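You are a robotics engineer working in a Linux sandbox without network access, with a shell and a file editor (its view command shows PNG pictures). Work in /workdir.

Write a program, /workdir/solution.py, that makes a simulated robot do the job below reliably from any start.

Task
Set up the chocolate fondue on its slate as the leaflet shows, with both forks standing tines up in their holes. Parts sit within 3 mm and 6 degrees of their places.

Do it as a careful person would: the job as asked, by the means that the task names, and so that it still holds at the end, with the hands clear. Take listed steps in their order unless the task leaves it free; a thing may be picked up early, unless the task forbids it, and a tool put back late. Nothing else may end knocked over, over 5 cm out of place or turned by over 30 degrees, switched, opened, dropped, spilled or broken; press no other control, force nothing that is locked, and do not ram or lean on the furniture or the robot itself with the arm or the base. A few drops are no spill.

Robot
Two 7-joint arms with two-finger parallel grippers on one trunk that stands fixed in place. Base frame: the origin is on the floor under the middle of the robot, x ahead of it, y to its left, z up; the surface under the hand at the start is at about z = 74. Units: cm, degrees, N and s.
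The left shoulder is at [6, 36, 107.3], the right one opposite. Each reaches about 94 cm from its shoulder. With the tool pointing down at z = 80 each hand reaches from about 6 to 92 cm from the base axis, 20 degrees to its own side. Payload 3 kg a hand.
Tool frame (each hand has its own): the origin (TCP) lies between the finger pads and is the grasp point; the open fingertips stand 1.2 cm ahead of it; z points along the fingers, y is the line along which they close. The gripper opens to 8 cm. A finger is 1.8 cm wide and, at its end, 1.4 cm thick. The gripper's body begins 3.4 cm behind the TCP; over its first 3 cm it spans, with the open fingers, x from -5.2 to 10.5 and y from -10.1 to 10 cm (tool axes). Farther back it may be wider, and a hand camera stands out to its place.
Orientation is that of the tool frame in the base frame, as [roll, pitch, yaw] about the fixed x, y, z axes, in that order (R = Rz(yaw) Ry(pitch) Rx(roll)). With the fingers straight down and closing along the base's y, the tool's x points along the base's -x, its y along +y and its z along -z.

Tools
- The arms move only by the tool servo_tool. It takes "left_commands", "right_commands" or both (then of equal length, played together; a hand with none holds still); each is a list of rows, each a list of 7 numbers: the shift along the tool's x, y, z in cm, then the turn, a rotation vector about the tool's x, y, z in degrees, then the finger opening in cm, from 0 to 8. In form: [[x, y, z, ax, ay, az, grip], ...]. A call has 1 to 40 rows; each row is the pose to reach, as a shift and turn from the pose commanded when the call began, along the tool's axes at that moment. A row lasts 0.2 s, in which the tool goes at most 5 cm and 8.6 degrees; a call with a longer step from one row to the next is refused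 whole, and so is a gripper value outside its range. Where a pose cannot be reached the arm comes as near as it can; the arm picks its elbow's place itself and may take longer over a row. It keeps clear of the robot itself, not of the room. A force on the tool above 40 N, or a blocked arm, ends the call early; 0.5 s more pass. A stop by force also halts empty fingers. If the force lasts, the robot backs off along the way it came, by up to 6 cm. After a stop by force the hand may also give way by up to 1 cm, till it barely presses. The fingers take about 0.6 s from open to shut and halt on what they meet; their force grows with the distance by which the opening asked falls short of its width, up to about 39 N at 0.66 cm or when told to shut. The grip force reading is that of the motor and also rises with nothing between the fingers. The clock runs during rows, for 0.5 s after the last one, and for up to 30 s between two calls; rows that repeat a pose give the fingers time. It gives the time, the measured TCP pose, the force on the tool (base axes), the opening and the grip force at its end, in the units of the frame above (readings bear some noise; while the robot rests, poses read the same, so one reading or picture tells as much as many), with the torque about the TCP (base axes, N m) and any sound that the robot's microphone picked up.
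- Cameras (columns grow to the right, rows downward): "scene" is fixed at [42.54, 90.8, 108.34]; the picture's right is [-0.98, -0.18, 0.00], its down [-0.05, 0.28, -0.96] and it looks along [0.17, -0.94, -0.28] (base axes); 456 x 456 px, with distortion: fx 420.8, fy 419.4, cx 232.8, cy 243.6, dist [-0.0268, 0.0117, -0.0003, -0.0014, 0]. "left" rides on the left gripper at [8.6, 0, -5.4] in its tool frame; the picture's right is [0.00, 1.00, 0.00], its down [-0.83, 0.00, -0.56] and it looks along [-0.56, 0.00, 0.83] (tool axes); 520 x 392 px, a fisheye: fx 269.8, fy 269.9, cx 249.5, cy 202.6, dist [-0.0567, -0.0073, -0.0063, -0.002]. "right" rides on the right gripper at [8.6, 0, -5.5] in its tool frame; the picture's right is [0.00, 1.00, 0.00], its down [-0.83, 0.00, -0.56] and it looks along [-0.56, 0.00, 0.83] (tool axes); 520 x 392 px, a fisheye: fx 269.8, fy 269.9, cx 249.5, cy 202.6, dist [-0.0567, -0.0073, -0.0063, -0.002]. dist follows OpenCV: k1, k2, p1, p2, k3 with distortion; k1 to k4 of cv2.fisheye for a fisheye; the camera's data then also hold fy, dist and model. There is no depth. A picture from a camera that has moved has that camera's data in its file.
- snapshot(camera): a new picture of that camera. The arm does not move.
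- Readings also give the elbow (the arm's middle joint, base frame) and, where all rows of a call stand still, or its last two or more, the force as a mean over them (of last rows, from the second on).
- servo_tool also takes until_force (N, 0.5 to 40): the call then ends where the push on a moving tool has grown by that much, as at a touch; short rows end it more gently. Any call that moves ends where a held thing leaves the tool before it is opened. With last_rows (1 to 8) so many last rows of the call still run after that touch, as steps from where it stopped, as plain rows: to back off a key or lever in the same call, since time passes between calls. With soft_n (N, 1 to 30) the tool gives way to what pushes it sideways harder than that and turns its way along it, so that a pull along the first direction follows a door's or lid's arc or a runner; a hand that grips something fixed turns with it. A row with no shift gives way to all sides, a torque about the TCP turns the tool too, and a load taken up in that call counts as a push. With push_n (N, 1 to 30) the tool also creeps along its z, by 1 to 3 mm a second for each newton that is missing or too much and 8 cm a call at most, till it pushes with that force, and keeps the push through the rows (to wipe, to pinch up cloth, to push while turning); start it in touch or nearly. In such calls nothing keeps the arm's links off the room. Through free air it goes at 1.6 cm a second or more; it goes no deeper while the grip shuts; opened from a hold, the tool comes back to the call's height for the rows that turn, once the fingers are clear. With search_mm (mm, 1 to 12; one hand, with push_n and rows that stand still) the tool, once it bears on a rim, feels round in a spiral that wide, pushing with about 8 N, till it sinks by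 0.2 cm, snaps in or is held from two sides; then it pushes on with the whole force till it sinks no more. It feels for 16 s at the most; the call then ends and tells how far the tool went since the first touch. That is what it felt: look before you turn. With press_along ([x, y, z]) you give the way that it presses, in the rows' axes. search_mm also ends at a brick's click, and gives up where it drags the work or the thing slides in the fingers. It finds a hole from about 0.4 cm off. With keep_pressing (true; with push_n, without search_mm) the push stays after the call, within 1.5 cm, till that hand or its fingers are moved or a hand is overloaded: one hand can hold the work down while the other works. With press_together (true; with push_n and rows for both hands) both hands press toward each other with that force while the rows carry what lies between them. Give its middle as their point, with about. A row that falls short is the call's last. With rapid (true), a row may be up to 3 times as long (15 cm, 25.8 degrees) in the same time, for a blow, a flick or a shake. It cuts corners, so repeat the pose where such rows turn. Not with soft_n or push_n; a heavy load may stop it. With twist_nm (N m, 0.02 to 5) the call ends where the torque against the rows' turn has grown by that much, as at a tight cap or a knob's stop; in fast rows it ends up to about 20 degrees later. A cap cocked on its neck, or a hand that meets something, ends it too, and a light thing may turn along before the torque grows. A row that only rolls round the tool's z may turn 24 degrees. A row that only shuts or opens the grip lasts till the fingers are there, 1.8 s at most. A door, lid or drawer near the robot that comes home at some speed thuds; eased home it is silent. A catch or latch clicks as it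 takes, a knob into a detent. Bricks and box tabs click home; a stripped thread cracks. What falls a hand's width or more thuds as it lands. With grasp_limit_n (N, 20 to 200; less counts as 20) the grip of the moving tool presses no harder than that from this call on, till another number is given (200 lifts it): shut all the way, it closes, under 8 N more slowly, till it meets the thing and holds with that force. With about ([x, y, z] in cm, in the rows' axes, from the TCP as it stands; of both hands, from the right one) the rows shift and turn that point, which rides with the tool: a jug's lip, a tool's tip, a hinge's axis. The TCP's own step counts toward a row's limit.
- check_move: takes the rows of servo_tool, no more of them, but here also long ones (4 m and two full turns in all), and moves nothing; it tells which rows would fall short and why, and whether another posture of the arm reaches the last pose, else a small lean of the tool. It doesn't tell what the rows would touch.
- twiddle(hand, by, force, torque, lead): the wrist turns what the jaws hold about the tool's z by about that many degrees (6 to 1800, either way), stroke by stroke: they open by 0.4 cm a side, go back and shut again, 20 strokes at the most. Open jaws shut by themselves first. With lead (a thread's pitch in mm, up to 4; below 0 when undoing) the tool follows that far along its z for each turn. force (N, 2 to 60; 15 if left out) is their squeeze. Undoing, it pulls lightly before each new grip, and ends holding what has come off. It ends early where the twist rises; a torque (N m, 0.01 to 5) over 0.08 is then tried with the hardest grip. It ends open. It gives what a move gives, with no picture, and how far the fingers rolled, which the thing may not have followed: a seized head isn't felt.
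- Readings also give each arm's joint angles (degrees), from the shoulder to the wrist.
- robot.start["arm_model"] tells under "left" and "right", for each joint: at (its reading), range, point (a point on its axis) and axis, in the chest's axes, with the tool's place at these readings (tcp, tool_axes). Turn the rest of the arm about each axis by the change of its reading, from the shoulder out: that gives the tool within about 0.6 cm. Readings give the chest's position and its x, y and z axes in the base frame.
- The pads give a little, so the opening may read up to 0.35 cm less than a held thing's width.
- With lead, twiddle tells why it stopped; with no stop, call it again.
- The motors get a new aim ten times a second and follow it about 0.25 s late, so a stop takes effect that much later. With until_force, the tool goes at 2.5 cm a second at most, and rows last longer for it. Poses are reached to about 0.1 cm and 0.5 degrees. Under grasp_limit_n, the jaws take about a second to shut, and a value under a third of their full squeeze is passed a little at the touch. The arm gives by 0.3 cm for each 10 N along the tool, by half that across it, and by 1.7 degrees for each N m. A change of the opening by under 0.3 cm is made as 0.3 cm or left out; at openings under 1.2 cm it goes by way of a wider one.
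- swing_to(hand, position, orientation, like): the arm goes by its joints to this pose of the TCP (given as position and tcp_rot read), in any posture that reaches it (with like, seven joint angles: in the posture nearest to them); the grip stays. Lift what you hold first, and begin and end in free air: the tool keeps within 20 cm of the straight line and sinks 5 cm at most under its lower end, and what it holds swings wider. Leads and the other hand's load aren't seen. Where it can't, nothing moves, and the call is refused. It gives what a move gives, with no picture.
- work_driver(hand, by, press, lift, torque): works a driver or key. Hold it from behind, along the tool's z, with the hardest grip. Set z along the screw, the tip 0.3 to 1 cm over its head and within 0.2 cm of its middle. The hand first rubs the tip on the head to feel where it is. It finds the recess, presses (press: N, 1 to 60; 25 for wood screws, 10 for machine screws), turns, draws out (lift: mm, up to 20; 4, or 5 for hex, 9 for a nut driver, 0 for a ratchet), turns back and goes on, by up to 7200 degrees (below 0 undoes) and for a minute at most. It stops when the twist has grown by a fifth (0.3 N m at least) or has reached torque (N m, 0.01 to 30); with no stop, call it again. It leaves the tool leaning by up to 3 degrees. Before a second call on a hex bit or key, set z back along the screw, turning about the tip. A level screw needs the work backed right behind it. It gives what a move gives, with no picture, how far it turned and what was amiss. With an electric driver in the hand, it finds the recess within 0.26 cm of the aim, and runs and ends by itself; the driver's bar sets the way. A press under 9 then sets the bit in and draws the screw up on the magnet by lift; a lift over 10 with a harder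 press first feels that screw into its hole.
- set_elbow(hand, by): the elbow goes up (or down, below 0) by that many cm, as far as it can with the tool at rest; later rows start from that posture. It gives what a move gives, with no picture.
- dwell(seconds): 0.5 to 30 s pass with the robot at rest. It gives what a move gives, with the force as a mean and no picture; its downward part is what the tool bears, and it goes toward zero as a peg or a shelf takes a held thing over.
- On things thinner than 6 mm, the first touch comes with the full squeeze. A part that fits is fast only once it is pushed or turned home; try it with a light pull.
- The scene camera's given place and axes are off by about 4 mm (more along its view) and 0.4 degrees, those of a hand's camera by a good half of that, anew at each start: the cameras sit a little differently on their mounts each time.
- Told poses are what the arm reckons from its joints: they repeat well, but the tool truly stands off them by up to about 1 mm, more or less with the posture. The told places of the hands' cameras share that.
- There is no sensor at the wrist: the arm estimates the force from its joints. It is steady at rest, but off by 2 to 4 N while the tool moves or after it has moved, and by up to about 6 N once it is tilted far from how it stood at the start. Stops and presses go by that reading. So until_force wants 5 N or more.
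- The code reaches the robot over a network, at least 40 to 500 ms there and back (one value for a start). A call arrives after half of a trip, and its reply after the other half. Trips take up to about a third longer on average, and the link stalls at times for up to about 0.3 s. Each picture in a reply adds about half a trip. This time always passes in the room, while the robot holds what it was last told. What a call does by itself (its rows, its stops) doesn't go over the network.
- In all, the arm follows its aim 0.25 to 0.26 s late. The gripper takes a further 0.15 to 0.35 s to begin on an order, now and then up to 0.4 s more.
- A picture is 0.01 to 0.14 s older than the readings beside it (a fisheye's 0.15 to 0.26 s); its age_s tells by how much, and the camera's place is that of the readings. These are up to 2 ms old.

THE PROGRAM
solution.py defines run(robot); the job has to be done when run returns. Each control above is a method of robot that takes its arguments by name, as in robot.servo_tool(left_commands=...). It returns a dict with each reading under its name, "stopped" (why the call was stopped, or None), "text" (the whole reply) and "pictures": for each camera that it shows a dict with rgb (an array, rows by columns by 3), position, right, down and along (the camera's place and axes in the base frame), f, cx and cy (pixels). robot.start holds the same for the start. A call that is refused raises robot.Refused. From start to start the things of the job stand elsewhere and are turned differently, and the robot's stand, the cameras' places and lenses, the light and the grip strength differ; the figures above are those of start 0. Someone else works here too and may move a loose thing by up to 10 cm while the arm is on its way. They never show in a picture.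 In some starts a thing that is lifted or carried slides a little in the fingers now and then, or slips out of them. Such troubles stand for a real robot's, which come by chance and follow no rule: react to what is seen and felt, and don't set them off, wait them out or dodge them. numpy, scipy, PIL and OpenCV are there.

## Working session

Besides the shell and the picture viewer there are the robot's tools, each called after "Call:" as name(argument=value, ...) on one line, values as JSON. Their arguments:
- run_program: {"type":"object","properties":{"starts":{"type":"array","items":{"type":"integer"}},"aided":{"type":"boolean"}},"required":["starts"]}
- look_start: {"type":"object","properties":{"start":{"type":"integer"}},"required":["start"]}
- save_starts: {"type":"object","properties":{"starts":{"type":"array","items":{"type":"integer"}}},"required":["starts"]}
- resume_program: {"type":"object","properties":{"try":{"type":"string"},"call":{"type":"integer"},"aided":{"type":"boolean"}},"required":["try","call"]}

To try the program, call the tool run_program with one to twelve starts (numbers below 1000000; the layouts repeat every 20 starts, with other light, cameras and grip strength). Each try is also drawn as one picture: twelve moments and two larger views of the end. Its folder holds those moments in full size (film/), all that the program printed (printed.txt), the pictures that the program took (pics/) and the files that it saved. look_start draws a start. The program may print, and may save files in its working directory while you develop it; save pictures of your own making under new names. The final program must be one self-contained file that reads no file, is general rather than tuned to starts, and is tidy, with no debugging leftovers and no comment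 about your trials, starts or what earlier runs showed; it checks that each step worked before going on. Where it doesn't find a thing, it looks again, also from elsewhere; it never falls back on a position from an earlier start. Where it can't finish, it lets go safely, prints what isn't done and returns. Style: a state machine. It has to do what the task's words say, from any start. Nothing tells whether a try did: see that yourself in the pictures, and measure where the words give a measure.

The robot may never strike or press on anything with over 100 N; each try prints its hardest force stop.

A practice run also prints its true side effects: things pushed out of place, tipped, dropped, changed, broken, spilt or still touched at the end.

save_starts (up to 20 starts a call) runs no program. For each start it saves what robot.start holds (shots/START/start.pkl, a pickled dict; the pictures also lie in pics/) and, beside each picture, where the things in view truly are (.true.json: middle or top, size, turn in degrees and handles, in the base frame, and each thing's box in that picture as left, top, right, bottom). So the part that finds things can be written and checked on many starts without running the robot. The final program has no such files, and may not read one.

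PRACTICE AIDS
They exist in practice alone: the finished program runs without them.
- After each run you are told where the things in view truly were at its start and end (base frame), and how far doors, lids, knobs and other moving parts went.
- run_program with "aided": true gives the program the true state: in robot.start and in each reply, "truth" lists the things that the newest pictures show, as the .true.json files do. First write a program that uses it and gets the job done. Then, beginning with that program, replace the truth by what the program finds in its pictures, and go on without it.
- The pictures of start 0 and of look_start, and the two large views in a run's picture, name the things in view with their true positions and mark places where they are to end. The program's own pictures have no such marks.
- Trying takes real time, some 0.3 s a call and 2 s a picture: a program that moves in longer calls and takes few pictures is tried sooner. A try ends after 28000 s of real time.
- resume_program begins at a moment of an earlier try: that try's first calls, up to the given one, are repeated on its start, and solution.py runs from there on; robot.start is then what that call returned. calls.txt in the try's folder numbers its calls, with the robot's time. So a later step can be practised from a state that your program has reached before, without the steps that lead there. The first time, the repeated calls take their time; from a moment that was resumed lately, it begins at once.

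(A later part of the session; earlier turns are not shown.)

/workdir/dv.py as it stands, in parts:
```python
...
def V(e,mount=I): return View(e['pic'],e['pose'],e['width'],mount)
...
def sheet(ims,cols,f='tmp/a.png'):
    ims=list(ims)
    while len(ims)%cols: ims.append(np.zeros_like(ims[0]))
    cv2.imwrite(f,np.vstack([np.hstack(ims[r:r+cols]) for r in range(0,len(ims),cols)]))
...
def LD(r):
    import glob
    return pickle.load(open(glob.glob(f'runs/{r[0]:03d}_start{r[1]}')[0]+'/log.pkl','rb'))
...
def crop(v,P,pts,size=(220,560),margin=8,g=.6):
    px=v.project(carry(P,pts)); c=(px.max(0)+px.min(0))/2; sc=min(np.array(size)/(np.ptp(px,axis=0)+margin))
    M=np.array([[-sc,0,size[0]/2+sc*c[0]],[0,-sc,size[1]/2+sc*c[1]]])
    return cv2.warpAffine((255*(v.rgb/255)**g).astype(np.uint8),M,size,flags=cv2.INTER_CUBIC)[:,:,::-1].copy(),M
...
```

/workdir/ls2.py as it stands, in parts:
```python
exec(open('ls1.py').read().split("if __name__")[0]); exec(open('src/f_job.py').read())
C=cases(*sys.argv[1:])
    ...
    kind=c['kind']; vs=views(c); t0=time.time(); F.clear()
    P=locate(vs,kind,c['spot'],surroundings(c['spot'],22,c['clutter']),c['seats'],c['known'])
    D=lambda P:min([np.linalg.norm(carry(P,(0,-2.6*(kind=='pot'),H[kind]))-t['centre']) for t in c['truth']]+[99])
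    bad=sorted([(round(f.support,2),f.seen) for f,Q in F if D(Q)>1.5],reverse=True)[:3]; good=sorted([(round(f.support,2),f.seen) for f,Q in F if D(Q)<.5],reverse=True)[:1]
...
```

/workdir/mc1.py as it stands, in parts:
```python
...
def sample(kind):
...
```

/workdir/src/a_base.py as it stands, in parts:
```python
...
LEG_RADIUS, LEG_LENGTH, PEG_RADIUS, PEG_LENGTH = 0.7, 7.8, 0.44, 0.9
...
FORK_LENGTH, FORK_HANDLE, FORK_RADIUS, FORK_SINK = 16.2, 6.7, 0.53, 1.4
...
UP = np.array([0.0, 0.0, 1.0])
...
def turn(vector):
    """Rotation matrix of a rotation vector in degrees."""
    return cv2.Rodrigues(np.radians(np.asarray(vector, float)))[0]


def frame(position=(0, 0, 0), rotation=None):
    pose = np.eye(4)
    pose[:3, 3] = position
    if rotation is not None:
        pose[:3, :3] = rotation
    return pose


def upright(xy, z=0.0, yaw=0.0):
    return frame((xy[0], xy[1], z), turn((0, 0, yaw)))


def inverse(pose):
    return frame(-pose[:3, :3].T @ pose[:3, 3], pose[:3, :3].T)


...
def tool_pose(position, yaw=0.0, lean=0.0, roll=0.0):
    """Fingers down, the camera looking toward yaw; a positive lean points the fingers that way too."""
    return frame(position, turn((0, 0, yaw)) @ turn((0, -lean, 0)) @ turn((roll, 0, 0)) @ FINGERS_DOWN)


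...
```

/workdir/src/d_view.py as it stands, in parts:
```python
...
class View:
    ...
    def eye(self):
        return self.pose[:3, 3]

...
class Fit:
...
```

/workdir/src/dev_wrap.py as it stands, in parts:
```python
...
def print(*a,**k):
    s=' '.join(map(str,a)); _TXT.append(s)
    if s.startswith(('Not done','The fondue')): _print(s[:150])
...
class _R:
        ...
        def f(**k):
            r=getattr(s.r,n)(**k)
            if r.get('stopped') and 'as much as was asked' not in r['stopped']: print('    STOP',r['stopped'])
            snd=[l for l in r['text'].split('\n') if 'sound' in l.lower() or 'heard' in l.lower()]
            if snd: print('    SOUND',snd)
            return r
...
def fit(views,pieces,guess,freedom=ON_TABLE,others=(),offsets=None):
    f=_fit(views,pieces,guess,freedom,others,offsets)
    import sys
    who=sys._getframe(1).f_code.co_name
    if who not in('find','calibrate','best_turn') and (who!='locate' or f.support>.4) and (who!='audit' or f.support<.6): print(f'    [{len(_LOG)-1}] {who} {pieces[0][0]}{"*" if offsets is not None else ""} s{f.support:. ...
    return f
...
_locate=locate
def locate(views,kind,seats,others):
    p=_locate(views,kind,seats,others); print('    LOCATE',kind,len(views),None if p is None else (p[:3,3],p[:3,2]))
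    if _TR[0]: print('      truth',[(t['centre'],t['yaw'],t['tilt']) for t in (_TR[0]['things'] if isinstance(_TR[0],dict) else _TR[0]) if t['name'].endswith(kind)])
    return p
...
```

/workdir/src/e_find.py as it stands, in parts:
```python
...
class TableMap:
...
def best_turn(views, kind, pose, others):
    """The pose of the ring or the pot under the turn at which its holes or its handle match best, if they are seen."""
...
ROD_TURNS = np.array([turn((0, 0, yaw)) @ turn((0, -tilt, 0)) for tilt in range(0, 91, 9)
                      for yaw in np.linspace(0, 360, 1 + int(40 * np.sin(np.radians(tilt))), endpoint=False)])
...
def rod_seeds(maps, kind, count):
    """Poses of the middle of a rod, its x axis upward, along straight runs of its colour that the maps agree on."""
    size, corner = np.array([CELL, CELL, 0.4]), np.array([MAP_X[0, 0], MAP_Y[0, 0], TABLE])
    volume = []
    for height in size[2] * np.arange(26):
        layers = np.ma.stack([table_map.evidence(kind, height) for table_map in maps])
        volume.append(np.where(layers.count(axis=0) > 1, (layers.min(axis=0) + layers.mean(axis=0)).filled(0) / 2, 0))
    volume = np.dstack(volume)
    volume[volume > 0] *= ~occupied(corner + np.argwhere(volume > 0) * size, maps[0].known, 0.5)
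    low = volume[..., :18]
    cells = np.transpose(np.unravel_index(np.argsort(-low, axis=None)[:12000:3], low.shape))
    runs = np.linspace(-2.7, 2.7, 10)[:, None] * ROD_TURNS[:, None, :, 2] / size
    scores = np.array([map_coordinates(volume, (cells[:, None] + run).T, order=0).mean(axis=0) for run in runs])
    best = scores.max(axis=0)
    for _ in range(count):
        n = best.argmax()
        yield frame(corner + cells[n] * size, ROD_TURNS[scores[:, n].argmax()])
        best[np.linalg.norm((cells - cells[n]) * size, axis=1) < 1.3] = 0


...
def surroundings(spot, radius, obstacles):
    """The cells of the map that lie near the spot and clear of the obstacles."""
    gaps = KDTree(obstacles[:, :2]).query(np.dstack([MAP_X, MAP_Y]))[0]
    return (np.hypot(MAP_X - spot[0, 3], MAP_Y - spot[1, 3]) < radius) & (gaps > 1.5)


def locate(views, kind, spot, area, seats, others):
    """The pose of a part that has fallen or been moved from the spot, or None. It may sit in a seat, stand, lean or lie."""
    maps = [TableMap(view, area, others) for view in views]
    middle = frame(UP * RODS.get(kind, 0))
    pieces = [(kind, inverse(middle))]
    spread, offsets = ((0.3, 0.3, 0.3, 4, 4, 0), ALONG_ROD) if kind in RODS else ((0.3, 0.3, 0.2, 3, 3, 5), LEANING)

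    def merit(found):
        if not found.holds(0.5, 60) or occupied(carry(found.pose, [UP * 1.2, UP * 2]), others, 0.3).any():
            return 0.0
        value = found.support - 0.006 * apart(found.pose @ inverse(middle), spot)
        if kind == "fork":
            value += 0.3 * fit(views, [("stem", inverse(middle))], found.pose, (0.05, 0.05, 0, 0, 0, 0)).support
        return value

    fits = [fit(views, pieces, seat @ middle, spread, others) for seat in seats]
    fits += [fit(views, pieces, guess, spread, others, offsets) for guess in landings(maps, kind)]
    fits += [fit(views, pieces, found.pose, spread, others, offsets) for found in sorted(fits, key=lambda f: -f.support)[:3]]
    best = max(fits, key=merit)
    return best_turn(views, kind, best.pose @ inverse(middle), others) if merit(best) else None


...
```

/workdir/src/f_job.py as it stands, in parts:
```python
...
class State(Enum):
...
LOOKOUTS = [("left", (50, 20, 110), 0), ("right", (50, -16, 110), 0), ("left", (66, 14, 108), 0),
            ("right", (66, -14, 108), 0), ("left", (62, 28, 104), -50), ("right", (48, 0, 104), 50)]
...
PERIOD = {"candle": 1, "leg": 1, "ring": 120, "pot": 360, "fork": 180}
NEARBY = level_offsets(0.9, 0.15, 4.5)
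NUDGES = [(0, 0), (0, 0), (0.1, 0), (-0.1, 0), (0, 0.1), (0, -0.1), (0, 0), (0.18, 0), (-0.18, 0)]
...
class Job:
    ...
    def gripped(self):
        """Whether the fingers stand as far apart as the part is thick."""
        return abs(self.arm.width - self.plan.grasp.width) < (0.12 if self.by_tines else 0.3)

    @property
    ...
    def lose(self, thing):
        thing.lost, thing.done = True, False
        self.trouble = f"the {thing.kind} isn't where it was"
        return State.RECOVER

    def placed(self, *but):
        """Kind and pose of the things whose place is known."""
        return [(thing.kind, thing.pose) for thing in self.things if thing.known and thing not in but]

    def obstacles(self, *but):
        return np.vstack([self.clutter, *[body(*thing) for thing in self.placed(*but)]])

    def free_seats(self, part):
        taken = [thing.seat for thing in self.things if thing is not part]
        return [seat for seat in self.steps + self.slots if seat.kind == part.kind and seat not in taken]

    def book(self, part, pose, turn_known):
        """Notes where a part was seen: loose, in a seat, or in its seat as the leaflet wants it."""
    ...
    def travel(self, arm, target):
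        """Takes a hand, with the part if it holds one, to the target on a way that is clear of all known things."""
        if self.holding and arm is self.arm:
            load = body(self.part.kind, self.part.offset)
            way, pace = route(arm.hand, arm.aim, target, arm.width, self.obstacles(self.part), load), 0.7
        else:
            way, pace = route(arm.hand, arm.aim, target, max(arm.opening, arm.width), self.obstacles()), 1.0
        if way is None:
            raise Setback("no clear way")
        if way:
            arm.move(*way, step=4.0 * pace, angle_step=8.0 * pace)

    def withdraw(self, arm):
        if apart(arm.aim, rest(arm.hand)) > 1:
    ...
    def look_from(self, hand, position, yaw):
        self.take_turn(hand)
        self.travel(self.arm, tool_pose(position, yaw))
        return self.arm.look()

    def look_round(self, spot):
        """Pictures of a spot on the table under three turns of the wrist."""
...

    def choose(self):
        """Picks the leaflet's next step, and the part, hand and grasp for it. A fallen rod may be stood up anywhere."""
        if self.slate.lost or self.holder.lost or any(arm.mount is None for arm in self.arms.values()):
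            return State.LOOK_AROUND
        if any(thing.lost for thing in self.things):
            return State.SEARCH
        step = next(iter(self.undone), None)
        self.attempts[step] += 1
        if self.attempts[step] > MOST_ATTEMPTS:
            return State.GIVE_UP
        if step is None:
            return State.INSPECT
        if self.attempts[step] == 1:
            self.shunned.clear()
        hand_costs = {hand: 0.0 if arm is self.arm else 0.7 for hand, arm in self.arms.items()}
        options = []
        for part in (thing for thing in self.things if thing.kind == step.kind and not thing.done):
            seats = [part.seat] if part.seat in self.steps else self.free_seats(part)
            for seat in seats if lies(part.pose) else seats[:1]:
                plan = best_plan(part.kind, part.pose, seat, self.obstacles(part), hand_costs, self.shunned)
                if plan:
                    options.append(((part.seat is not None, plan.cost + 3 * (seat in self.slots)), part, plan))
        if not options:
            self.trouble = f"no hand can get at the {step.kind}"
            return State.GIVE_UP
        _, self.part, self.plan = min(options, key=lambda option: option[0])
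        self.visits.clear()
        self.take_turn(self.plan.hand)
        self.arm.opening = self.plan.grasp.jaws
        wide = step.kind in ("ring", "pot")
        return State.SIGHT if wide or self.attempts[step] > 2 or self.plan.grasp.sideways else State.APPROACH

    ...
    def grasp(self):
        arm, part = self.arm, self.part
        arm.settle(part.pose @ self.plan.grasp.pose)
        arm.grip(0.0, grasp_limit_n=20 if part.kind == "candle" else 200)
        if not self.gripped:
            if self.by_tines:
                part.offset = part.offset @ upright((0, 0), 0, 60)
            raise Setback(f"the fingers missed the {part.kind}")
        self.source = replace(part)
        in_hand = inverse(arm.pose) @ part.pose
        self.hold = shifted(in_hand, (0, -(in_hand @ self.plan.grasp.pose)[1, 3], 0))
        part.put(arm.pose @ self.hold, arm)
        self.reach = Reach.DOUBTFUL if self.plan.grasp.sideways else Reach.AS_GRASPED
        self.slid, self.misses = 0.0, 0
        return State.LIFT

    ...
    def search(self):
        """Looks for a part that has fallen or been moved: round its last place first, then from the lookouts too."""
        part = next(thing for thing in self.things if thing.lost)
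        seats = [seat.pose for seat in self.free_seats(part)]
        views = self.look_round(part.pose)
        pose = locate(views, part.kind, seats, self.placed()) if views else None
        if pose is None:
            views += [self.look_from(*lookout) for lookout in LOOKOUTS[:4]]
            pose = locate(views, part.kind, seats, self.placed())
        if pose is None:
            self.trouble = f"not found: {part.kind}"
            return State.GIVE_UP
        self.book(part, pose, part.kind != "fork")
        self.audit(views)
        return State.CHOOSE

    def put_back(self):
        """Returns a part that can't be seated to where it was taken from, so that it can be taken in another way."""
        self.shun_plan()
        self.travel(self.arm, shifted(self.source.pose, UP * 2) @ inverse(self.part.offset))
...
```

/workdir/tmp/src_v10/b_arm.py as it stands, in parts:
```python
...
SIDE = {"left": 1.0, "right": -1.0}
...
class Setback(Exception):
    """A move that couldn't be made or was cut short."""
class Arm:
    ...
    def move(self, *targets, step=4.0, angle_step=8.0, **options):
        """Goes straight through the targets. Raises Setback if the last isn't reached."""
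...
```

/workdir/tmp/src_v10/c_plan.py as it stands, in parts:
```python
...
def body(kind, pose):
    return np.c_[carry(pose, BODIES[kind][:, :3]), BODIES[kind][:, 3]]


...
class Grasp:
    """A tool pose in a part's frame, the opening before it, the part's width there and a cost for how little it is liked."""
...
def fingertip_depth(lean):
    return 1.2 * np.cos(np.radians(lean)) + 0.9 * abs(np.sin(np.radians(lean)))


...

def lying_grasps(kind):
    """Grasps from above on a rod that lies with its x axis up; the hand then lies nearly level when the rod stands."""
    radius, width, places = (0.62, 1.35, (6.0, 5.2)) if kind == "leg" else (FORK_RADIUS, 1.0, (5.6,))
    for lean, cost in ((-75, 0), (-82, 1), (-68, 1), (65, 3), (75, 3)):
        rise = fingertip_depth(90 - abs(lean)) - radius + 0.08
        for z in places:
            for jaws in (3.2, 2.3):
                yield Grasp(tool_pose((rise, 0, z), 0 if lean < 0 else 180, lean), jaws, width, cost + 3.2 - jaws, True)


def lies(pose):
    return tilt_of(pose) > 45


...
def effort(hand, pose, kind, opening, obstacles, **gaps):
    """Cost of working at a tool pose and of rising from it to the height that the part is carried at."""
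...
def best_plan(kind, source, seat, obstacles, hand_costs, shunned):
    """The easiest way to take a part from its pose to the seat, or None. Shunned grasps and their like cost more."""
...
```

```bash
cd /workdir && cat > mc2.py <<'P'
exec(open('mc1.py').read().split("if __name__")[0])
def G(kind,leans,places,obl=(0,),rolls=(0,)):
    for lean in leans:
        for z in places:
            r=.62 if kind=='leg' else .53
            for o in obl:
              for ro in rolls:
                rise=fingertip_depth(90-abs(lean))-r+.08+ (2.55*np.sin(np.radians(abs(ro))))*0
                p=tool_pose((rise,0,z),0 if lean<0 else 180,lean)
                yield frame((0,0,z))@frame(rotation=turn((o,0,ro)))@frame((0,0,-z))@p, 2.3+1.8*np.sin(np.radians(abs(o)))
for kind in('leg','fork'):
    R=[]
    pl=(6.0,5.2) if kind=='leg' else (5.6,); wide=(6.2,5.2,4.2) if kind=='leg' else (4.4,5.8,8.5,10.5,12.5); allp=wide if kind=='leg' else wide+(1,2.7)
    L0=(-75,-82,-68,65,75); L1=(-82,-68,-55,-42,42,55,68,82)
    sets=[(L0,pl),(L1,pl),(L0,wide),(L1,wide),(L1,allp),(L1,wide,(0,25,-25)),(L1,allp,(0,25,-25,45,-45))]
    for i in range(50):
        P,things,cl,free,z=sample(kind); obs=np.vstack([cl]+[body(*t) for t in things])
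        Qs=(P,P@frame((0,0,LEG_LENGTH),turn((180,0,0))))[:1+(kind=='leg')]
        R.append([any(effort(h,Q@g,kind,j,obs)<99 for Q in Qs for h in SIDE for g,j in G(kind,*s)) for s in sets])
    print(kind,np.mean(R,0))
P
time python mc2.py
```

```text
leg [0.62 0.7  0.7  0.72 0.72 0.8  0.88]
fork [0.44 0.44 0.66 0.74 0.78 0.8  0.84]
real	0m23.116s
user	0m22.724s
sys	0m0.456s
```

```bash
cd /workdir && python - <<'P'
exec(open('dv.py').read())
ims=[]
for r in [(10,110),(10,117),(10,115)]:
    L=LD(r)
    for e in [e for e in L if e['kind']=='fork' and e['tag'] in('approach','check')][1:4]:
        v=V(e,e['mount']); P=e['world'][e['part']][1]
        ims.append(crop(v,P,np.array([[0,0,5],[0,0,16.2],[1,1,16],[-1,-1,16]]),(170,520))[0])
sheet(ims,9)
P
```

```text
(no output)
```

View /workdir/tmp/a.png

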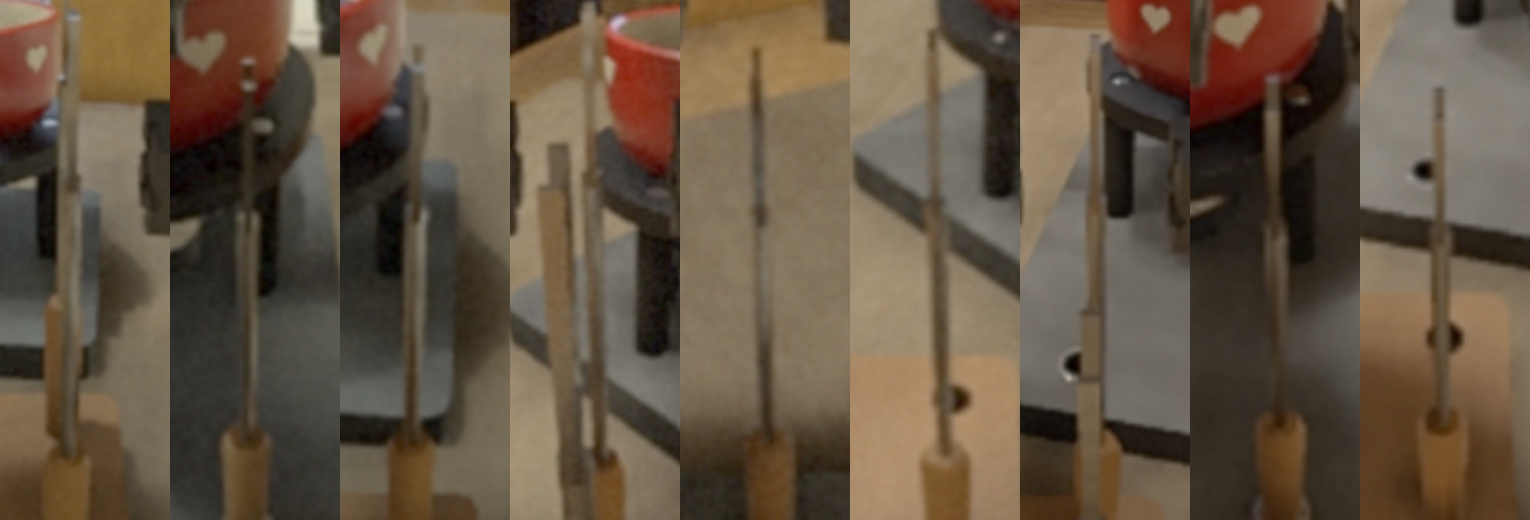

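```bash
cd /workdir && python - <<'P'
def rep(a,b):
    global s
    assert s.count(a)==1,(s.count(a),a)
    s=s.replace(a,b)
s=open('src/c_plan.py').read()
i=s.index('def lying_grasps'); j=s.index('def lies(')
s=s[:i]+'''def lying_grasps(kind):
    """Grasps from above on a rod that lies with its x axis up; the hand then leans far over when the rod stands."""
    if kind == "leg":
        radius, places = 0.62, [(6.0, 1.35, 0), (5.1, 1.35, 0), (4.2, 1.35, 1)]
    else:
        radius, places = FORK_RADIUS, [(5.7, 1.0, 0), (4.4, 1.0, 1), (8.5, 0.3, 2), (10.3, 0.3, 3), (12.0, 0.3, 4)]
    for lean, (z, width, cost), spare in product((-72, -82, -58, -44, 72, 58, 44), places, (1.9, 1.0)):
        rise = fingertip_depth(90 - abs(lean)) - radius + 0.08
        cost += ((abs(lean) - 72) / 16) ** 2 + 2 * (lean > 0) + 1.9 - spare
        yield Grasp(tool_pose((rise, 0, z), 0 if lean < 0 else 180, lean), width + spare, width, cost, True)


'''+s[j:]
open('src/c_plan.py','w').write(s)

s=open('src/e_find.py').read()
rep('''    best = scores.max(axis=0)
    for _ in range(count):
        n =''','''    scores[np.isclose(ROD_TURNS[:, 2, 2], np.round(ROD_TURNS[:, 2, 2]))] += 0.08
    best = scores.max(axis=0)
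    for _ in range(count):
        n =''')
rep('''    """Poses of the middle of a rod, its x axis upward, along straight runs of its colour that the maps agree on."""''',
'''    """Poses of the middle of a rod, its x axis upward, along straight runs of its colour that the maps agree on.

    Level and upright runs are favoured.
    """''')
rep('''def locate(views, kind, spot, area, seats, others):
    """The pose of a part that has fallen or been moved from the spot, or None. It may sit in a seat, stand, lean or lie."""''',
'''def locate(views, kind, spot, area, seats, others):
    """The best fit of a part that has fallen or been moved from the spot. It may sit in a seat, stand, lean or lie."""''')
rep('''    return best_turn(views, kind, best.pose @ inverse(middle), others) if merit(best) else None
''','''    return replace(best, pose=best_turn(views, kind, best.pose @ inverse(middle), others)) if merit(best) else Fit(spot)
''')
open('src/e_find.py','w').write(s)

s=open('src/f_job.py').read()
rep('''        seats = [seat.pose for seat in self.free_seats(part)]
        views = self.look_round(part.pose)
        pose = locate(views, part.kind, seats, self.placed()) if views else None
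        if pose is None:
            views += [self.look_from(*lookout) for lookout in LOOKOUTS[:4]]
            pose = locate(views, part.kind, seats, self.placed())
        if pose is None:
            self.trouble = f"not found: {part.kind}"
            return State.GIVE_UP
        self.book(part, pose, part.kind != "fork")
''','''        seats = [seat.pose for seat in self.free_seats(part)]

        def best_within(radius):
            area = surroundings(part.pose, radius, self.clutter)
            return locate(views, part.kind, part.pose, area, seats, self.placed()) if views else Fit(part.pose)

        views = self.look_round(part.pose)
        found = best_within(22)
        if found.support < 0.6:
            views += [self.look_from(*lookout) for lookout in LOOKOUTS[:4]]
            found = max(found, best_within(45), key=lambda f: f.support)
        if found.support < 0.5:
            self.trouble = f"not found: {part.kind}"
            return State.GIVE_UP
        self.book(part, found.pose, part.kind != "fork")
''')
rep('''        return abs(self.arm.width - self.plan.grasp.width) < (0.12 if self.by_tines else 0.3)
''','''        return abs(self.arm.width - self.plan.grasp.width) < min(0.6 * self.plan.grasp.width, 0.3)
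''')
rep('''            if self.by_tines:
                part.offset = part.offset @ upright((0, 0), 0, 60)
            raise Setback(f"the fingers missed the {part.kind}")
''','''            if self.by_tines and arm.width > self.plan.grasp.width:
                part.offset = part.offset @ upright((0, 0), 0, 60)
            else:
                self.lose(part)
            raise Setback(f"the fingers missed the {part.kind}")
''')
rep('''        hand_costs = {hand: 0.0 if arm is self.arm else 0.7 for hand, arm in self.arms.items()}
        options = []
        for part in (thing for thing in self.things if thing.kind == step.kind and not thing.done):
            seats = [part.seat] if part.seat in self.steps else self.free_seats(part)
            for seat in seats if lies(part.pose) else seats[:1]:
                plan = best_plan(part.kind, part.pose, seat, self.obstacles(part), hand_costs, self.shunned)
                if plan:
                    options.append(((part.seat is not None, plan.cost + 3 * (seat in self.slots)), part, plan))
        if not options:
            self.trouble = f"no hand can get at the {step.kind}"
            return State.GIVE_UP
        _, self.part, self.plan = min(options, key=lambda option: option[0])
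''','''        options = [option for part in self.things if part.kind == step.kind and not part.done
                   for option in self.options(part)]
        if not options:
            self.trouble = f"no hand can get at the {step.kind}"
            return State.GIVE_UP
        _, self.plan, self.part, self.part.offset = min(options, key=lambda option: option[0])
''')
rep('''    def choose(self):
        """Picks the leaflet's next step, and the part, hand and grasp for it. A fallen rod may be stood up anywhere."""
''','''    def options(self, part):
        """Ways to deal with a part: (cost, plan, part, its offset). A fallen rod may be stood up in any free seat."""
        hand_costs = {hand: 0.0 if arm is self.arm else 0.7 for hand, arm in self.arms.items()}
        seats = [part.seat] if part.seat in self.steps else self.free_seats(part)
        ends = [np.eye(4), END_OVER_END] if part.kind == "leg" and lies(part.pose) else [np.eye(4)]
        for seat, (flips, end) in product(seats if lies(part.pose) else seats[:1], enumerate(ends)):
            plan = best_plan(part.kind, part.pose @ end, seat, self.obstacles(part), hand_costs, self.shunned)
            if plan:
                cost = plan.cost + 2 * flips + 4 * (seat in self.slots) + 10 * (part.seat is not None)
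                yield cost, plan, part, part.offset @ end

    def choose(self):
        """Picks the leaflet's next step, and the part, hand and grasp for it."""
''')
rep('''NEARBY = level''','''END_OVER_END = frame(UP * LEG_LENGTH, turn((180, 0, 0)))
NEARBY = level''')
rep('''        if way:
            arm.move(*way, step=4.0 * pace, angle_step=8.0 * pace)
''','''        if way:
            arm.move(*way, step=4.0 * pace, angle_step=8.0 * pace)
''')
open('src/f_job.py','w').write(s)
s=open('src/dev_wrap.py').read()
rep('''def locate(views,kind,seats,others):
    p=_locate(views,kind,seats,others); print('    LOCATE',kind,len(views),None if p is None else (p[:3,3],p[:3,2]))''','''def locate(views,kind,*a):
    p=_locate(views,kind,*a); print('    LOCATE',kind,len(views),round(p.support,2),p.seen,p.pose[:3,3],p.pose[:3,2])''')
rep("(who!='locate' or f.support>.4)","who not in('merit','<listcomp>') and (who!='locate' or f.support>.5)")
open('src/dev_wrap.py','w').write(s)
s=open('ls2.py').read()
rep("c['seats'],c['known'])\n","c['seats'],c['known']); P=P.pose if P.support else None\n")
open('ls2.py','w').write(s)
P
./build.sh dev; grep -n -A75 '^search candle t167' runs/011_start1/dev.txt | grep -v ' locate ' | cut -c1-170; python ls2.py 011_start2 011_start7 011_start3| sed 's/np.float64//g'
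```

```text
55:search candle t167.6
59-    LOCATE candle 3 (array([80.41,  3.35, 74.06]), array([-0.01, -0.01,  1.  ]))
60-      truth [([80.5, 3.4, 74.9], 100.0, 0)]
61-choose candle t181.8
62-    plan candle left [80.41  3.35 74.06] [-30.1   15.13   0.48] [-96.99  15.     0.  ] 2.1
63-sight candle t191.7
64-    [24] measure_base slate s0.97/214 [-0.03 -0.06  0.01  0.02  0.01 -0.  ]
65-approach candle t197.0
66-    [25] relocate candle* s0.96/52 [ 0.01  0.03  0.    0.    0.   -2.56]
67-    [26] relocate candle* s0.90/52 [-0.08  0.13  0.    0.    0.    0.17]
68-    [27] relocate candle* s0.82/52 [-0.08  0.1   0.    0.    0.    0.34]
69-grasp candle t214.1
70-    width 3.69
71-lift candle t218.5
72-    [28] measure_hold candle s0.87/44 [-0.01 -0.   -0.01 -0.22  0.36  0.  ]
73-    [28] measure_hold candle* s0.93/44 [ 0.01 -0.01 -0.03 -0.34  0.4  -0.  ]
74-carry candle t220.6
75-align candle t226.2
76-    [29] measure_hold candle s0.82/44 [ 0.05 -0.02  0.03 -0.35  0.14 -0.  ]
77-    [29] measure_hold candle* s0.79/44 [ 0.   -0.02  0.07 -0.04  0.2   0.  ]
78-    [29] measure_base slate s0.96/192 [0.02 0.01 0.02 0.03 0.   0.03]
79-    [30] measure_hold candle s0.89/44 [ 0.04 -0.01  0.02 -0.41  0.44  0.  ]
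80-    [30] measure_hold candle* s0.89/44 [ 0.01 -0.01  0.04 -0.31  0.48  0.  ]
81-    [30] measure_base slate s0.93/143 [-0.02 -0.03  0.02  0.02  0.01  0.02]
82-insert candle t228.8
83-    lower True [ 0.02 -0.01  0.87] -> [-0.04  0.    0.63] [0.5, -1.0, -1.2]
84-    lower True [-0.04  0.    0.63] -> [-0.15  0.02  0.48] [-0.1, 0.9, 1.1]
85-align candle t236.8
86-    [31] measure_hold candle s0.41/44 [-0.01 -0.   -0.01  0.25 -0.15  0.  ]
87-    [31] measure_hold candle* s0.45/43 [-0.    0.    0.41  0.2   0.18  0.  ]
88-    [31] measure_base slate s0.95/145 [-0.01  0.01  0.02  0.01  0.01 -0.01]
89-insert candle t236.8
90-    lower True [ 0.01 -0.03  0.86] -> [ 0.02 -0.02  0.53] [1.3, -0.6, 0.2]
91-    lower True [ 0.02 -0.02  0.53] -> [ 0.01 -0.02  0.51] [1.3, -0.1, -0.2]
92-align candle t246.0
93-    [32] measure_hold candle s0.43/44 [-0.02 -0.01 -0.01 -0.22  0.11 -0.  ]
94-    [32] measure_hold candle* s0.54/44 [-0.    0.01 -0.36  0.04 -0.27  0.  ]
95-    [32] measure_base slate s0.92/152 [ 0.02 -0.01  0.01  0.02  0.   -0.03]
96-insert candle t246.0
97-    lower True [ 0.13 -0.02  0.83] -> [ 0.14 -0.04  0.19] [0.6, -0.4, 0.2]
98-release candle t253.1
99-check candle t257.0
100-    [33] measure_base slate s0.98/214 [-0.01  0.01 -0.01  0.01  0.01  0.02]
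101-    [33] check candle s0.37/40 [ 0.03 -0.14  0.07  0.57 -0.03  0.  ]
102-    TROUBLE the candle isn't where it was
103-    truth [([64.1, -0.7, 76.8], 33.0, 18, [75.1, 78.5])] [64.21 -0.27 75.4 ]
104-recover candle t257.0
105-choose candle t259.8
106-search candle t259.8
112-    LOCATE candle 3 (array([63.86, -1.07, 75.79]), array([0.13, 0.29, 0.95]))
113-      truth [([64.1, -0.7, 76.8], 33.0, 18)]
114-    cpu 5.7
115-choose candle t273.0
116-    plan candle left [63.86 -1.07 75.79] [-104.98   18.55   -3.1 ] [-51.96   0.     0.  ] 0.3
117-sight candle t273.0
118-    [37] measure_base slate s0.97/176 [ 0.02  0.   -0.01  0.01 -0.01  0.04]
119-approach candle t285.0
120-    [38] relocate candle* s1.00/41 [-0.03 -0.    0.    0.    0.   -2.01]
121-    [39] relocate candle* s0.75/40 [ 0.06 -0.15  0.    0.    0.    8.99]
122-    [40] relocate candle* s0.67/40 [ 0.1  -0.39  0.    0.    0.    4.24]
123-grasp candle t301.6
124-    width 3.7
125-lift candle t307.7
126-    [41] measure_hold candle s0.72/43 [-0.06  0.01 -0.02 -0.38 -0.42 -0.  ]
127-    [41] measure_hold candle* s0.71/43 [-0.01  0.03 -0.08 -0.05 -0.62  0.  ]
128-carry candle t309.7
129-align candle t314.7
130-    [42] measure_hold candle s0.58/44 [-0.03 -0.03 -0.01 -0.22  0.18 -0.  ]
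011_start2:12 candle [0] d0.13 tilt0 good ((0.99), 157) bad ((0.32), 131) ((0.29), 144) ((0.19), 134) 4.7 
011_start2:33 leg [90] None good ((0.44), 158) bad ((0.77), 72) ((0.66), 126) ((0.58), 143) 12.4 
011_start2:40 leg [90, 90] d0.15 tilt90 good ((0.78), 189) bad ((0.5), 192) ((0.45), 142) ((0.42), 79) 14.4  leg 2:11.1 leg 3:10.9 slot:11.4 slot:10.9 slot:10.8 | leg 2:None leg 3:None slot:None slot:None slot:None |
011_start3:33 leg [0] d0.14 tilt0 good ((0.79), 156) bad ((0.62), 17) ((0.59), 93) ((0.52), 124) 12.7 
011_start3:40 leg [90] d0.11 tilt90 good ((0.76), 213) bad ((0.48), 90) ((0.44), 156) ((0.44), 97) 13.0  leg 3:None slot:None slot:None slot:None | leg 3:4.8 slot:5.9 slot:3.5 slot:7.2 |
011_start7:19 leg [90] d0.09 tilt90 good ((0.71), 182) bad ((0.53), 117) ((0.44), 129) ((0.37), 76) 12.8  leg 1:None leg 2:None leg 3:None slot:None | leg 1:None leg 2:None leg 3:None slot:None |
011_start7:23 leg [90] None good bad ((0.38), 142) ((0.35), 121) ((0.34), 142) 11.3 
```

```bash
cd /workdir && wc -l src/*.py && cat build.sh && cat src/a_base.py src/b_arm.py
```

```text
  125 src/a_base.py
  179 src/b_arm.py
  218 src/c_plan.py
  359 src/d_view.py
   62 src/dev_mech.py
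   10 src/dev_truth.py
   88 src/dev_wrap.py
  239 src/e_find.py
  575 src/f_job.py
 1855 total
#!/bin/bash
cd /workdir; python - "$@" <<'P'
import sys
parts=[open(f'src/{f}.py').read().strip('\n') for f in ['a_base','b_arm','c_plan','d_view','e_find','f_job']+(['dev_wrap'] if 'dev' in sys.argv else [])]
open('solution.py','w').write('\n\n\n'.join(parts)+'\n')
P
python -c "import solution" && python -m pyflakes solution.py 2>/dev/null | head
"""Sets up the chocolate fondue on its slate, in the order of the leaflet.

Steps: candle into the recess, three legs into their bushes, ring onto the legs, pot onto the ring (handle
square to the slate, as in the leaflet's view from above), two forks tines up into their holes.
Every part is found with the hand cameras by fitting its outline, and is measured again in the fingers
before it is put down. Units: cm, degrees, N.
"""
from collections import Counter
from dataclasses import dataclass, replace
from enum import Enum, auto
from functools import cached_property
from itertools import product

import cv2
import numpy as np
from scipy.ndimage import map_coordinates
from scipy.optimize import least_squares
from scipy.spatial import KDTree
from scipy.spatial.transform import Rotation

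# ---------------------------------------------------------------------------------------------- the kit

TABLE = 74.0

SLATE_HALF, SLATE_HEIGHT = (10.5, 7.0), 2.0
WARMER = np.array([-3.5, 0.0])
RECESS_RADIUS, RECESS_DEPTH = 2.0, 0.6
PEG_CIRCLE = [4.6 * np.array([np.cos(a), np.sin(a)]) for a in np.radians([60, 180, 300])]
LEG_HOLES = [WARMER + offset for offset in PEG_CIRCLE]
FORK_HOLES = [np.array([8.3, 3.5]), np.array([8.3, -3.5])]
LEG_BUSH, FORK_BUSH = (0.46, 0.68), (0.59, 0.80)

HOLDER_HALF, HOLDER_HEIGHT = (4.5, 7.5), 2.6
LEG_SLOTS = [np.array([0.0, -5.5]), np.array([-2.8, 0.0]), np.array([2.8, 0.0])]
FORK_SLOTS = [np.array([-2.8, 5.5]), np.array([2.8, 5.5])]

CANDLE_RADIUS, CANDLE_HEIGHT = 1.9, 1.85
LEG_RADIUS, LEG_LENGTH, PEG_RADIUS, PEG_LENGTH = 0.7, 7.8, 0.44, 0.9
RING_OUTER, RING_INNER, RING_HOLE, RING_HEIGHT = 5.8, 3.0, 0.5, 1.0
POT_RADIUS, POT_WALL, POT_HEIGHT, POT_FOOT = 5.0, 0.4, 5.7, 0.7
POT_HANDLE_END, POT_HANDLE_HEIGHT = 10.2, 4.45
FORK_LENGTH, FORK_HANDLE, FORK_RADIUS, FORK_SINK = 16.2, 6.7, 0.53, 1.4

# ---------------------------------------------------------------------------------------------- frames

UP = np.array([0.0, 0.0, 1.0])
FINGERS_DOWN = np.diag([-1.0, 1.0, -1.0])


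def unit(v):
    return v / (np.linalg.norm(v, axis=-1, keepdims=True) + 1e-12)


def wrap(angle, period=360.0):
    return (angle + period / 2) % period - period / 2


def turn(vector):
    """Rotation matrix of a rotation vector in degrees."""
    return cv2.Rodrigues(np.radians(np.asarray(vector, float)))[0]


def frame(position=(0, 0, 0), rotation=None):
    pose = np.eye(4)
    pose[:3, 3] = position
    if rotation is not None:
        pose[:3, :3] = rotation
    return pose


def upright(xy, z=0.0, yaw=0.0):
    return frame((xy[0], xy[1], z), turn((0, 0, yaw)))


def inverse(pose):
    return frame(-pose[:3, :3].T @ pose[:3, 3], pose[:3, :3].T)


def carry(pose, points):
    return np.asarray(points, float) @ pose[:3, :3].T + pose[:3, 3]


def shifted(pose, shift):
    return frame(pose[:3, 3] + shift, pose[:3, :3])


def at_height(pose, z):
    return shifted(pose, UP * (z - pose[2, 3]))


def yaw_of(pose):
    return np.degrees(np.arctan2(pose[1, 0], pose[0, 0]))


def tilt_of(pose):
    return np.degrees(np.arccos(np.clip(pose[2, 2], -1, 1)))


def apart(a, b):
    """Level distance between the origins of two poses."""
    return np.linalg.norm(a[:2, 3] - b[:2, 3])


def gap_between(a, b):
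    """Distance and angle between two poses."""
    step = inverse(a) @ b
    return np.linalg.norm(step[:3, 3]), np.degrees(Rotation.from_matrix(step[:3, :3]).magnitude())


def tool_pose(position, yaw=0.0, lean=0.0, roll=0.0):
    """Fingers down, the camera looking toward yaw; a positive lean points the fingers that way too."""
    return frame(position, turn((0, 0, yaw)) @ turn((0, -lean, 0)) @ turn((roll, 0, 0)) @ FINGERS_DOWN)


def tool_angles(pose):
    m = pose[:3, :3] @ FINGERS_DOWN
    return np.degrees([np.arctan2(m[1, 0], m[0, 0]), np.arcsin(np.clip(m[2, 0], -1, 1)),
                       np.arctan2(m[2, 1], m[2, 2])])


def circle(radius, z, count, centre=(0, 0)):
    a = np.linspace(0, 2 * np.pi, count, endpoint=False)
    return np.c_[centre[0] + radius * np.cos(a), centre[1] + radius * np.sin(a), np.full(count, float(z))]


# ---------------------------------------------------------------------------------------------- the arms

SIDE = {"left": 1.0, "right": -1.0}
UPPER_ARM, FOREARM, WRIST_TO_TCP, WRIST_OFFSET = 32.66, 39.28, 20.7, 8.8
FULL_REACH = UPPER_ARM + FOREARM
ROLL_RANGE = (-209.0, 119.0)


def shoulder(hand):
    return np.array([6.0, 36.0 * SIDE[hand], 107.3])


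def rest(hand):
    return tool_pose((40, 35 * SIDE[hand], 108))


def other(hand):
    return "left" if hand == "right" else "right"


@dataclass
class Posture:
    """How an arm stands, elbow up, for a tool pose, and how far it keeps from the other hand at its rest."""
    spare_reach: float
    room: float
    bend: float
    roll: float
    wrist: np.ndarray
    elbow: np.ndarray

    @classmethod
    def of(cls, hand, pose):
        base, z = shoulder(hand), pose[:3, 2]
        hub = pose[:3, 3] - WRIST_TO_TCP * z
        forearm = unit(hub - base)
        for _ in range(4):
            out = unit(forearm - (forearm @ z) * z)
            wrist = hub - WRIST_OFFSET * out
            span = np.linalg.norm(wrist - base)
            line = (wrist - base) / span
            above = unit(UP - line[2] * line)
            span_cut = min(span, FULL_REACH - 1e-3)
            sag = np.arccos((FOREARM ** 2 + span_cut ** 2 - UPPER_ARM ** 2) / (2 * FOREARM * span_cut))
            elbow = wrist - FOREARM * (np.cos(sag) * line - np.sin(sag) * above)
            sag += np.radians(12.1)
            forearm = np.cos(sag) * line - np.sin(sag) * above
        roll = SIDE[hand] * np.degrees(np.arctan2(-out @ pose[:3, 1], -out @ pose[:3, 0]))
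        bend = np.degrees(np.arccos(np.clip(forearm @ z, -1, 1)))
        room = np.linalg.norm(np.array([pose[:3, 3], hub, wrist])[:, :2] - rest(other(hand))[:2, 3], axis=1).min()
        return cls(FULL_REACH - span, room, bend, wrap(roll + 45) - 45, wrist, elbow)

    def strain(self):
        """0 for an easy posture, above 1 for one that the arm can't be trusted to take."""
        spare_roll = min(self.roll - ROLL_RANGE[0], ROLL_RANGE[1] - self.roll)
        return max(0.0, (3.5 - self.spare_reach) / 2.7, (28 - self.room) / 5, (35 - self.bend) / 20, (25 - spare_roll) / 20)


def between(hand, start, end, share):
    """Poses on the straight way from start to end, turning the way that keeps the wrist off its stop."""
    first, last = tool_angles(start), tool_angles(end)
    turned = SIDE[hand] * (Posture.of(hand, end).roll - Posture.of(hand, start).roll)
    for pose, sign in ((end, 1), (start, -1)):
        dx, dy = pose[:2, 3] - shoulder(hand)[:2]
        turned += sign * np.degrees(np.arctan2(dy, dx))
    last[0] = first[0] + turned + wrap(last[0] - first[0] - turned)
    shift = end[:3, 3] - start[:3, 3]
    shares = share(np.linalg.norm(shift), np.linalg.norm(last - first))
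    return [tool_pose(start[:3, 3] + s * shift, *(first + s * (last - first))) for s in shares]


def eased(step, angle_step):
    """Shares of a move that starts and ends gently and keeps within the given steps per row."""
    def share(distance, angle):
        count = int(np.ceil(max(distance / step, angle / angle_step))) + 2
        speed = np.ones(count)
        if count > 3:
            speed[[0, -1]] = 0.5
        return np.cumsum(speed) / speed.sum()
    return share


class Setback(Exception):
    """A move that couldn't be made or was cut short."""


class Arm:
    """One arm: keeps the commanded pose, which the rows of servo_tool refer to, and the last readings."""

    def __init__(self, robot, hand):
        self.robot, self.hand = robot, hand
        self.reply = robot.start
        self.aim = self.pose
        self.opening = 8.0
        self.mount = None

    @property
    def pose(self):
        angles = Rotation.from_euler("xyz", self.reply[self.hand + "_tcp_rot"], degrees=True)
        return frame(self.reply[self.hand + "_position"], angles.as_matrix())

    @property
    def width(self):
        return self.reply[self.hand + "_gripper_width"]

    def look(self):
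        picture = self.robot.snapshot(camera=self.hand)["pictures"][self.hand]
        return View(picture, self.pose, self.width, np.eye(4) if self.mount is None else self.mount)

    def play(self, poses, **options):
        """Plays one pose per row. Returns why the arm stopped early, or None."""
        while poses:
            rows = []
            for pose in poses[:40]:
                step = inverse(self.aim) @ pose
                vector = Rotation.from_matrix(step[:3, :3]).as_rotvec(degrees=True)
                if np.linalg.norm(vector) > 170:
                    break
                rows.append([float(v) for v in (*step[:3, 3], *vector, self.opening)])
            try:
                self.reply = self.robot.servo_tool(**{self.hand + "_commands": rows}, **options)
            except self.robot.Refused as refusal:
                raise Setback(str(refusal))
            self.aim, poses = poses[len(rows) - 1], poses[len(rows):]
            stopped = self.reply["stopped"]
            if stopped:
                self.aim = self.pose
                return stopped
        return None

    def move(self, *targets, step=4.0, angle_step=8.0, **options):
        """Goes straight through the targets. Raises Setback if the last isn't reached."""
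        for _ in range(3):
            poses, start = [], self.aim
            for target in targets:
                poses += between(self.hand, start, target, eased(step, angle_step))
                start = target
            stopped = self.play(poses + [start], **options)
            if stopped:
                raise Setback(stopped)
            distance, angle = gap_between(self.pose, start)
            if distance < 0.25 and angle < 0.7:
                return
            self.aim, targets = self.pose, targets[-1:]
        if distance > 0.6 or angle > 2:
            raise Setback("the arm falls short of its aim")

    def descend(self, target):
        """Comes straight down to the target, and stops at a touch on the way."""
        try:
            self.move(at_height(target, self.aim[2, 3] - 0.5), target, step=0.8, until_force=7)
        except Setback:
            if gap_between(self.pose, target)[0] > 0.3:
                raise

    def settle(self, target, tip=np.eye(4)):
        """Nudges the aim, against the joints' friction, till the tool and its load's tip are where the target puts them."""
        for _ in range(4):
            distance, angle = gap_between(self.pose, target)
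            if apart(self.pose @ tip, target @ tip) < 0.04 and distance < 0.12 and angle < 0.4:
                return
            stopped = self.play([target @ inverse(self.pose) @ self.aim] * 3)
            if stopped:
                raise Setback(stopped)

    def lower(self, depth, force=6):
        """Sinks slowly till the tool bears on something, and tells whether it did."""
        start = self.aim
        poses = [shifted(start, -UP * d) for d in np.arange(0.2, depth + 0.2, 0.2)]
        sag = start[2, 3] - self.pose[2, 3]
        if not self.play(poses + poses[-1:], until_force=force):
            return False
        self.aim = at_height(start, self.pose[2, 3] + sag)
        return True

    def grip(self, opening, **options):
        self.opening = opening
        self.play([self.aim] * 3, **options)
```

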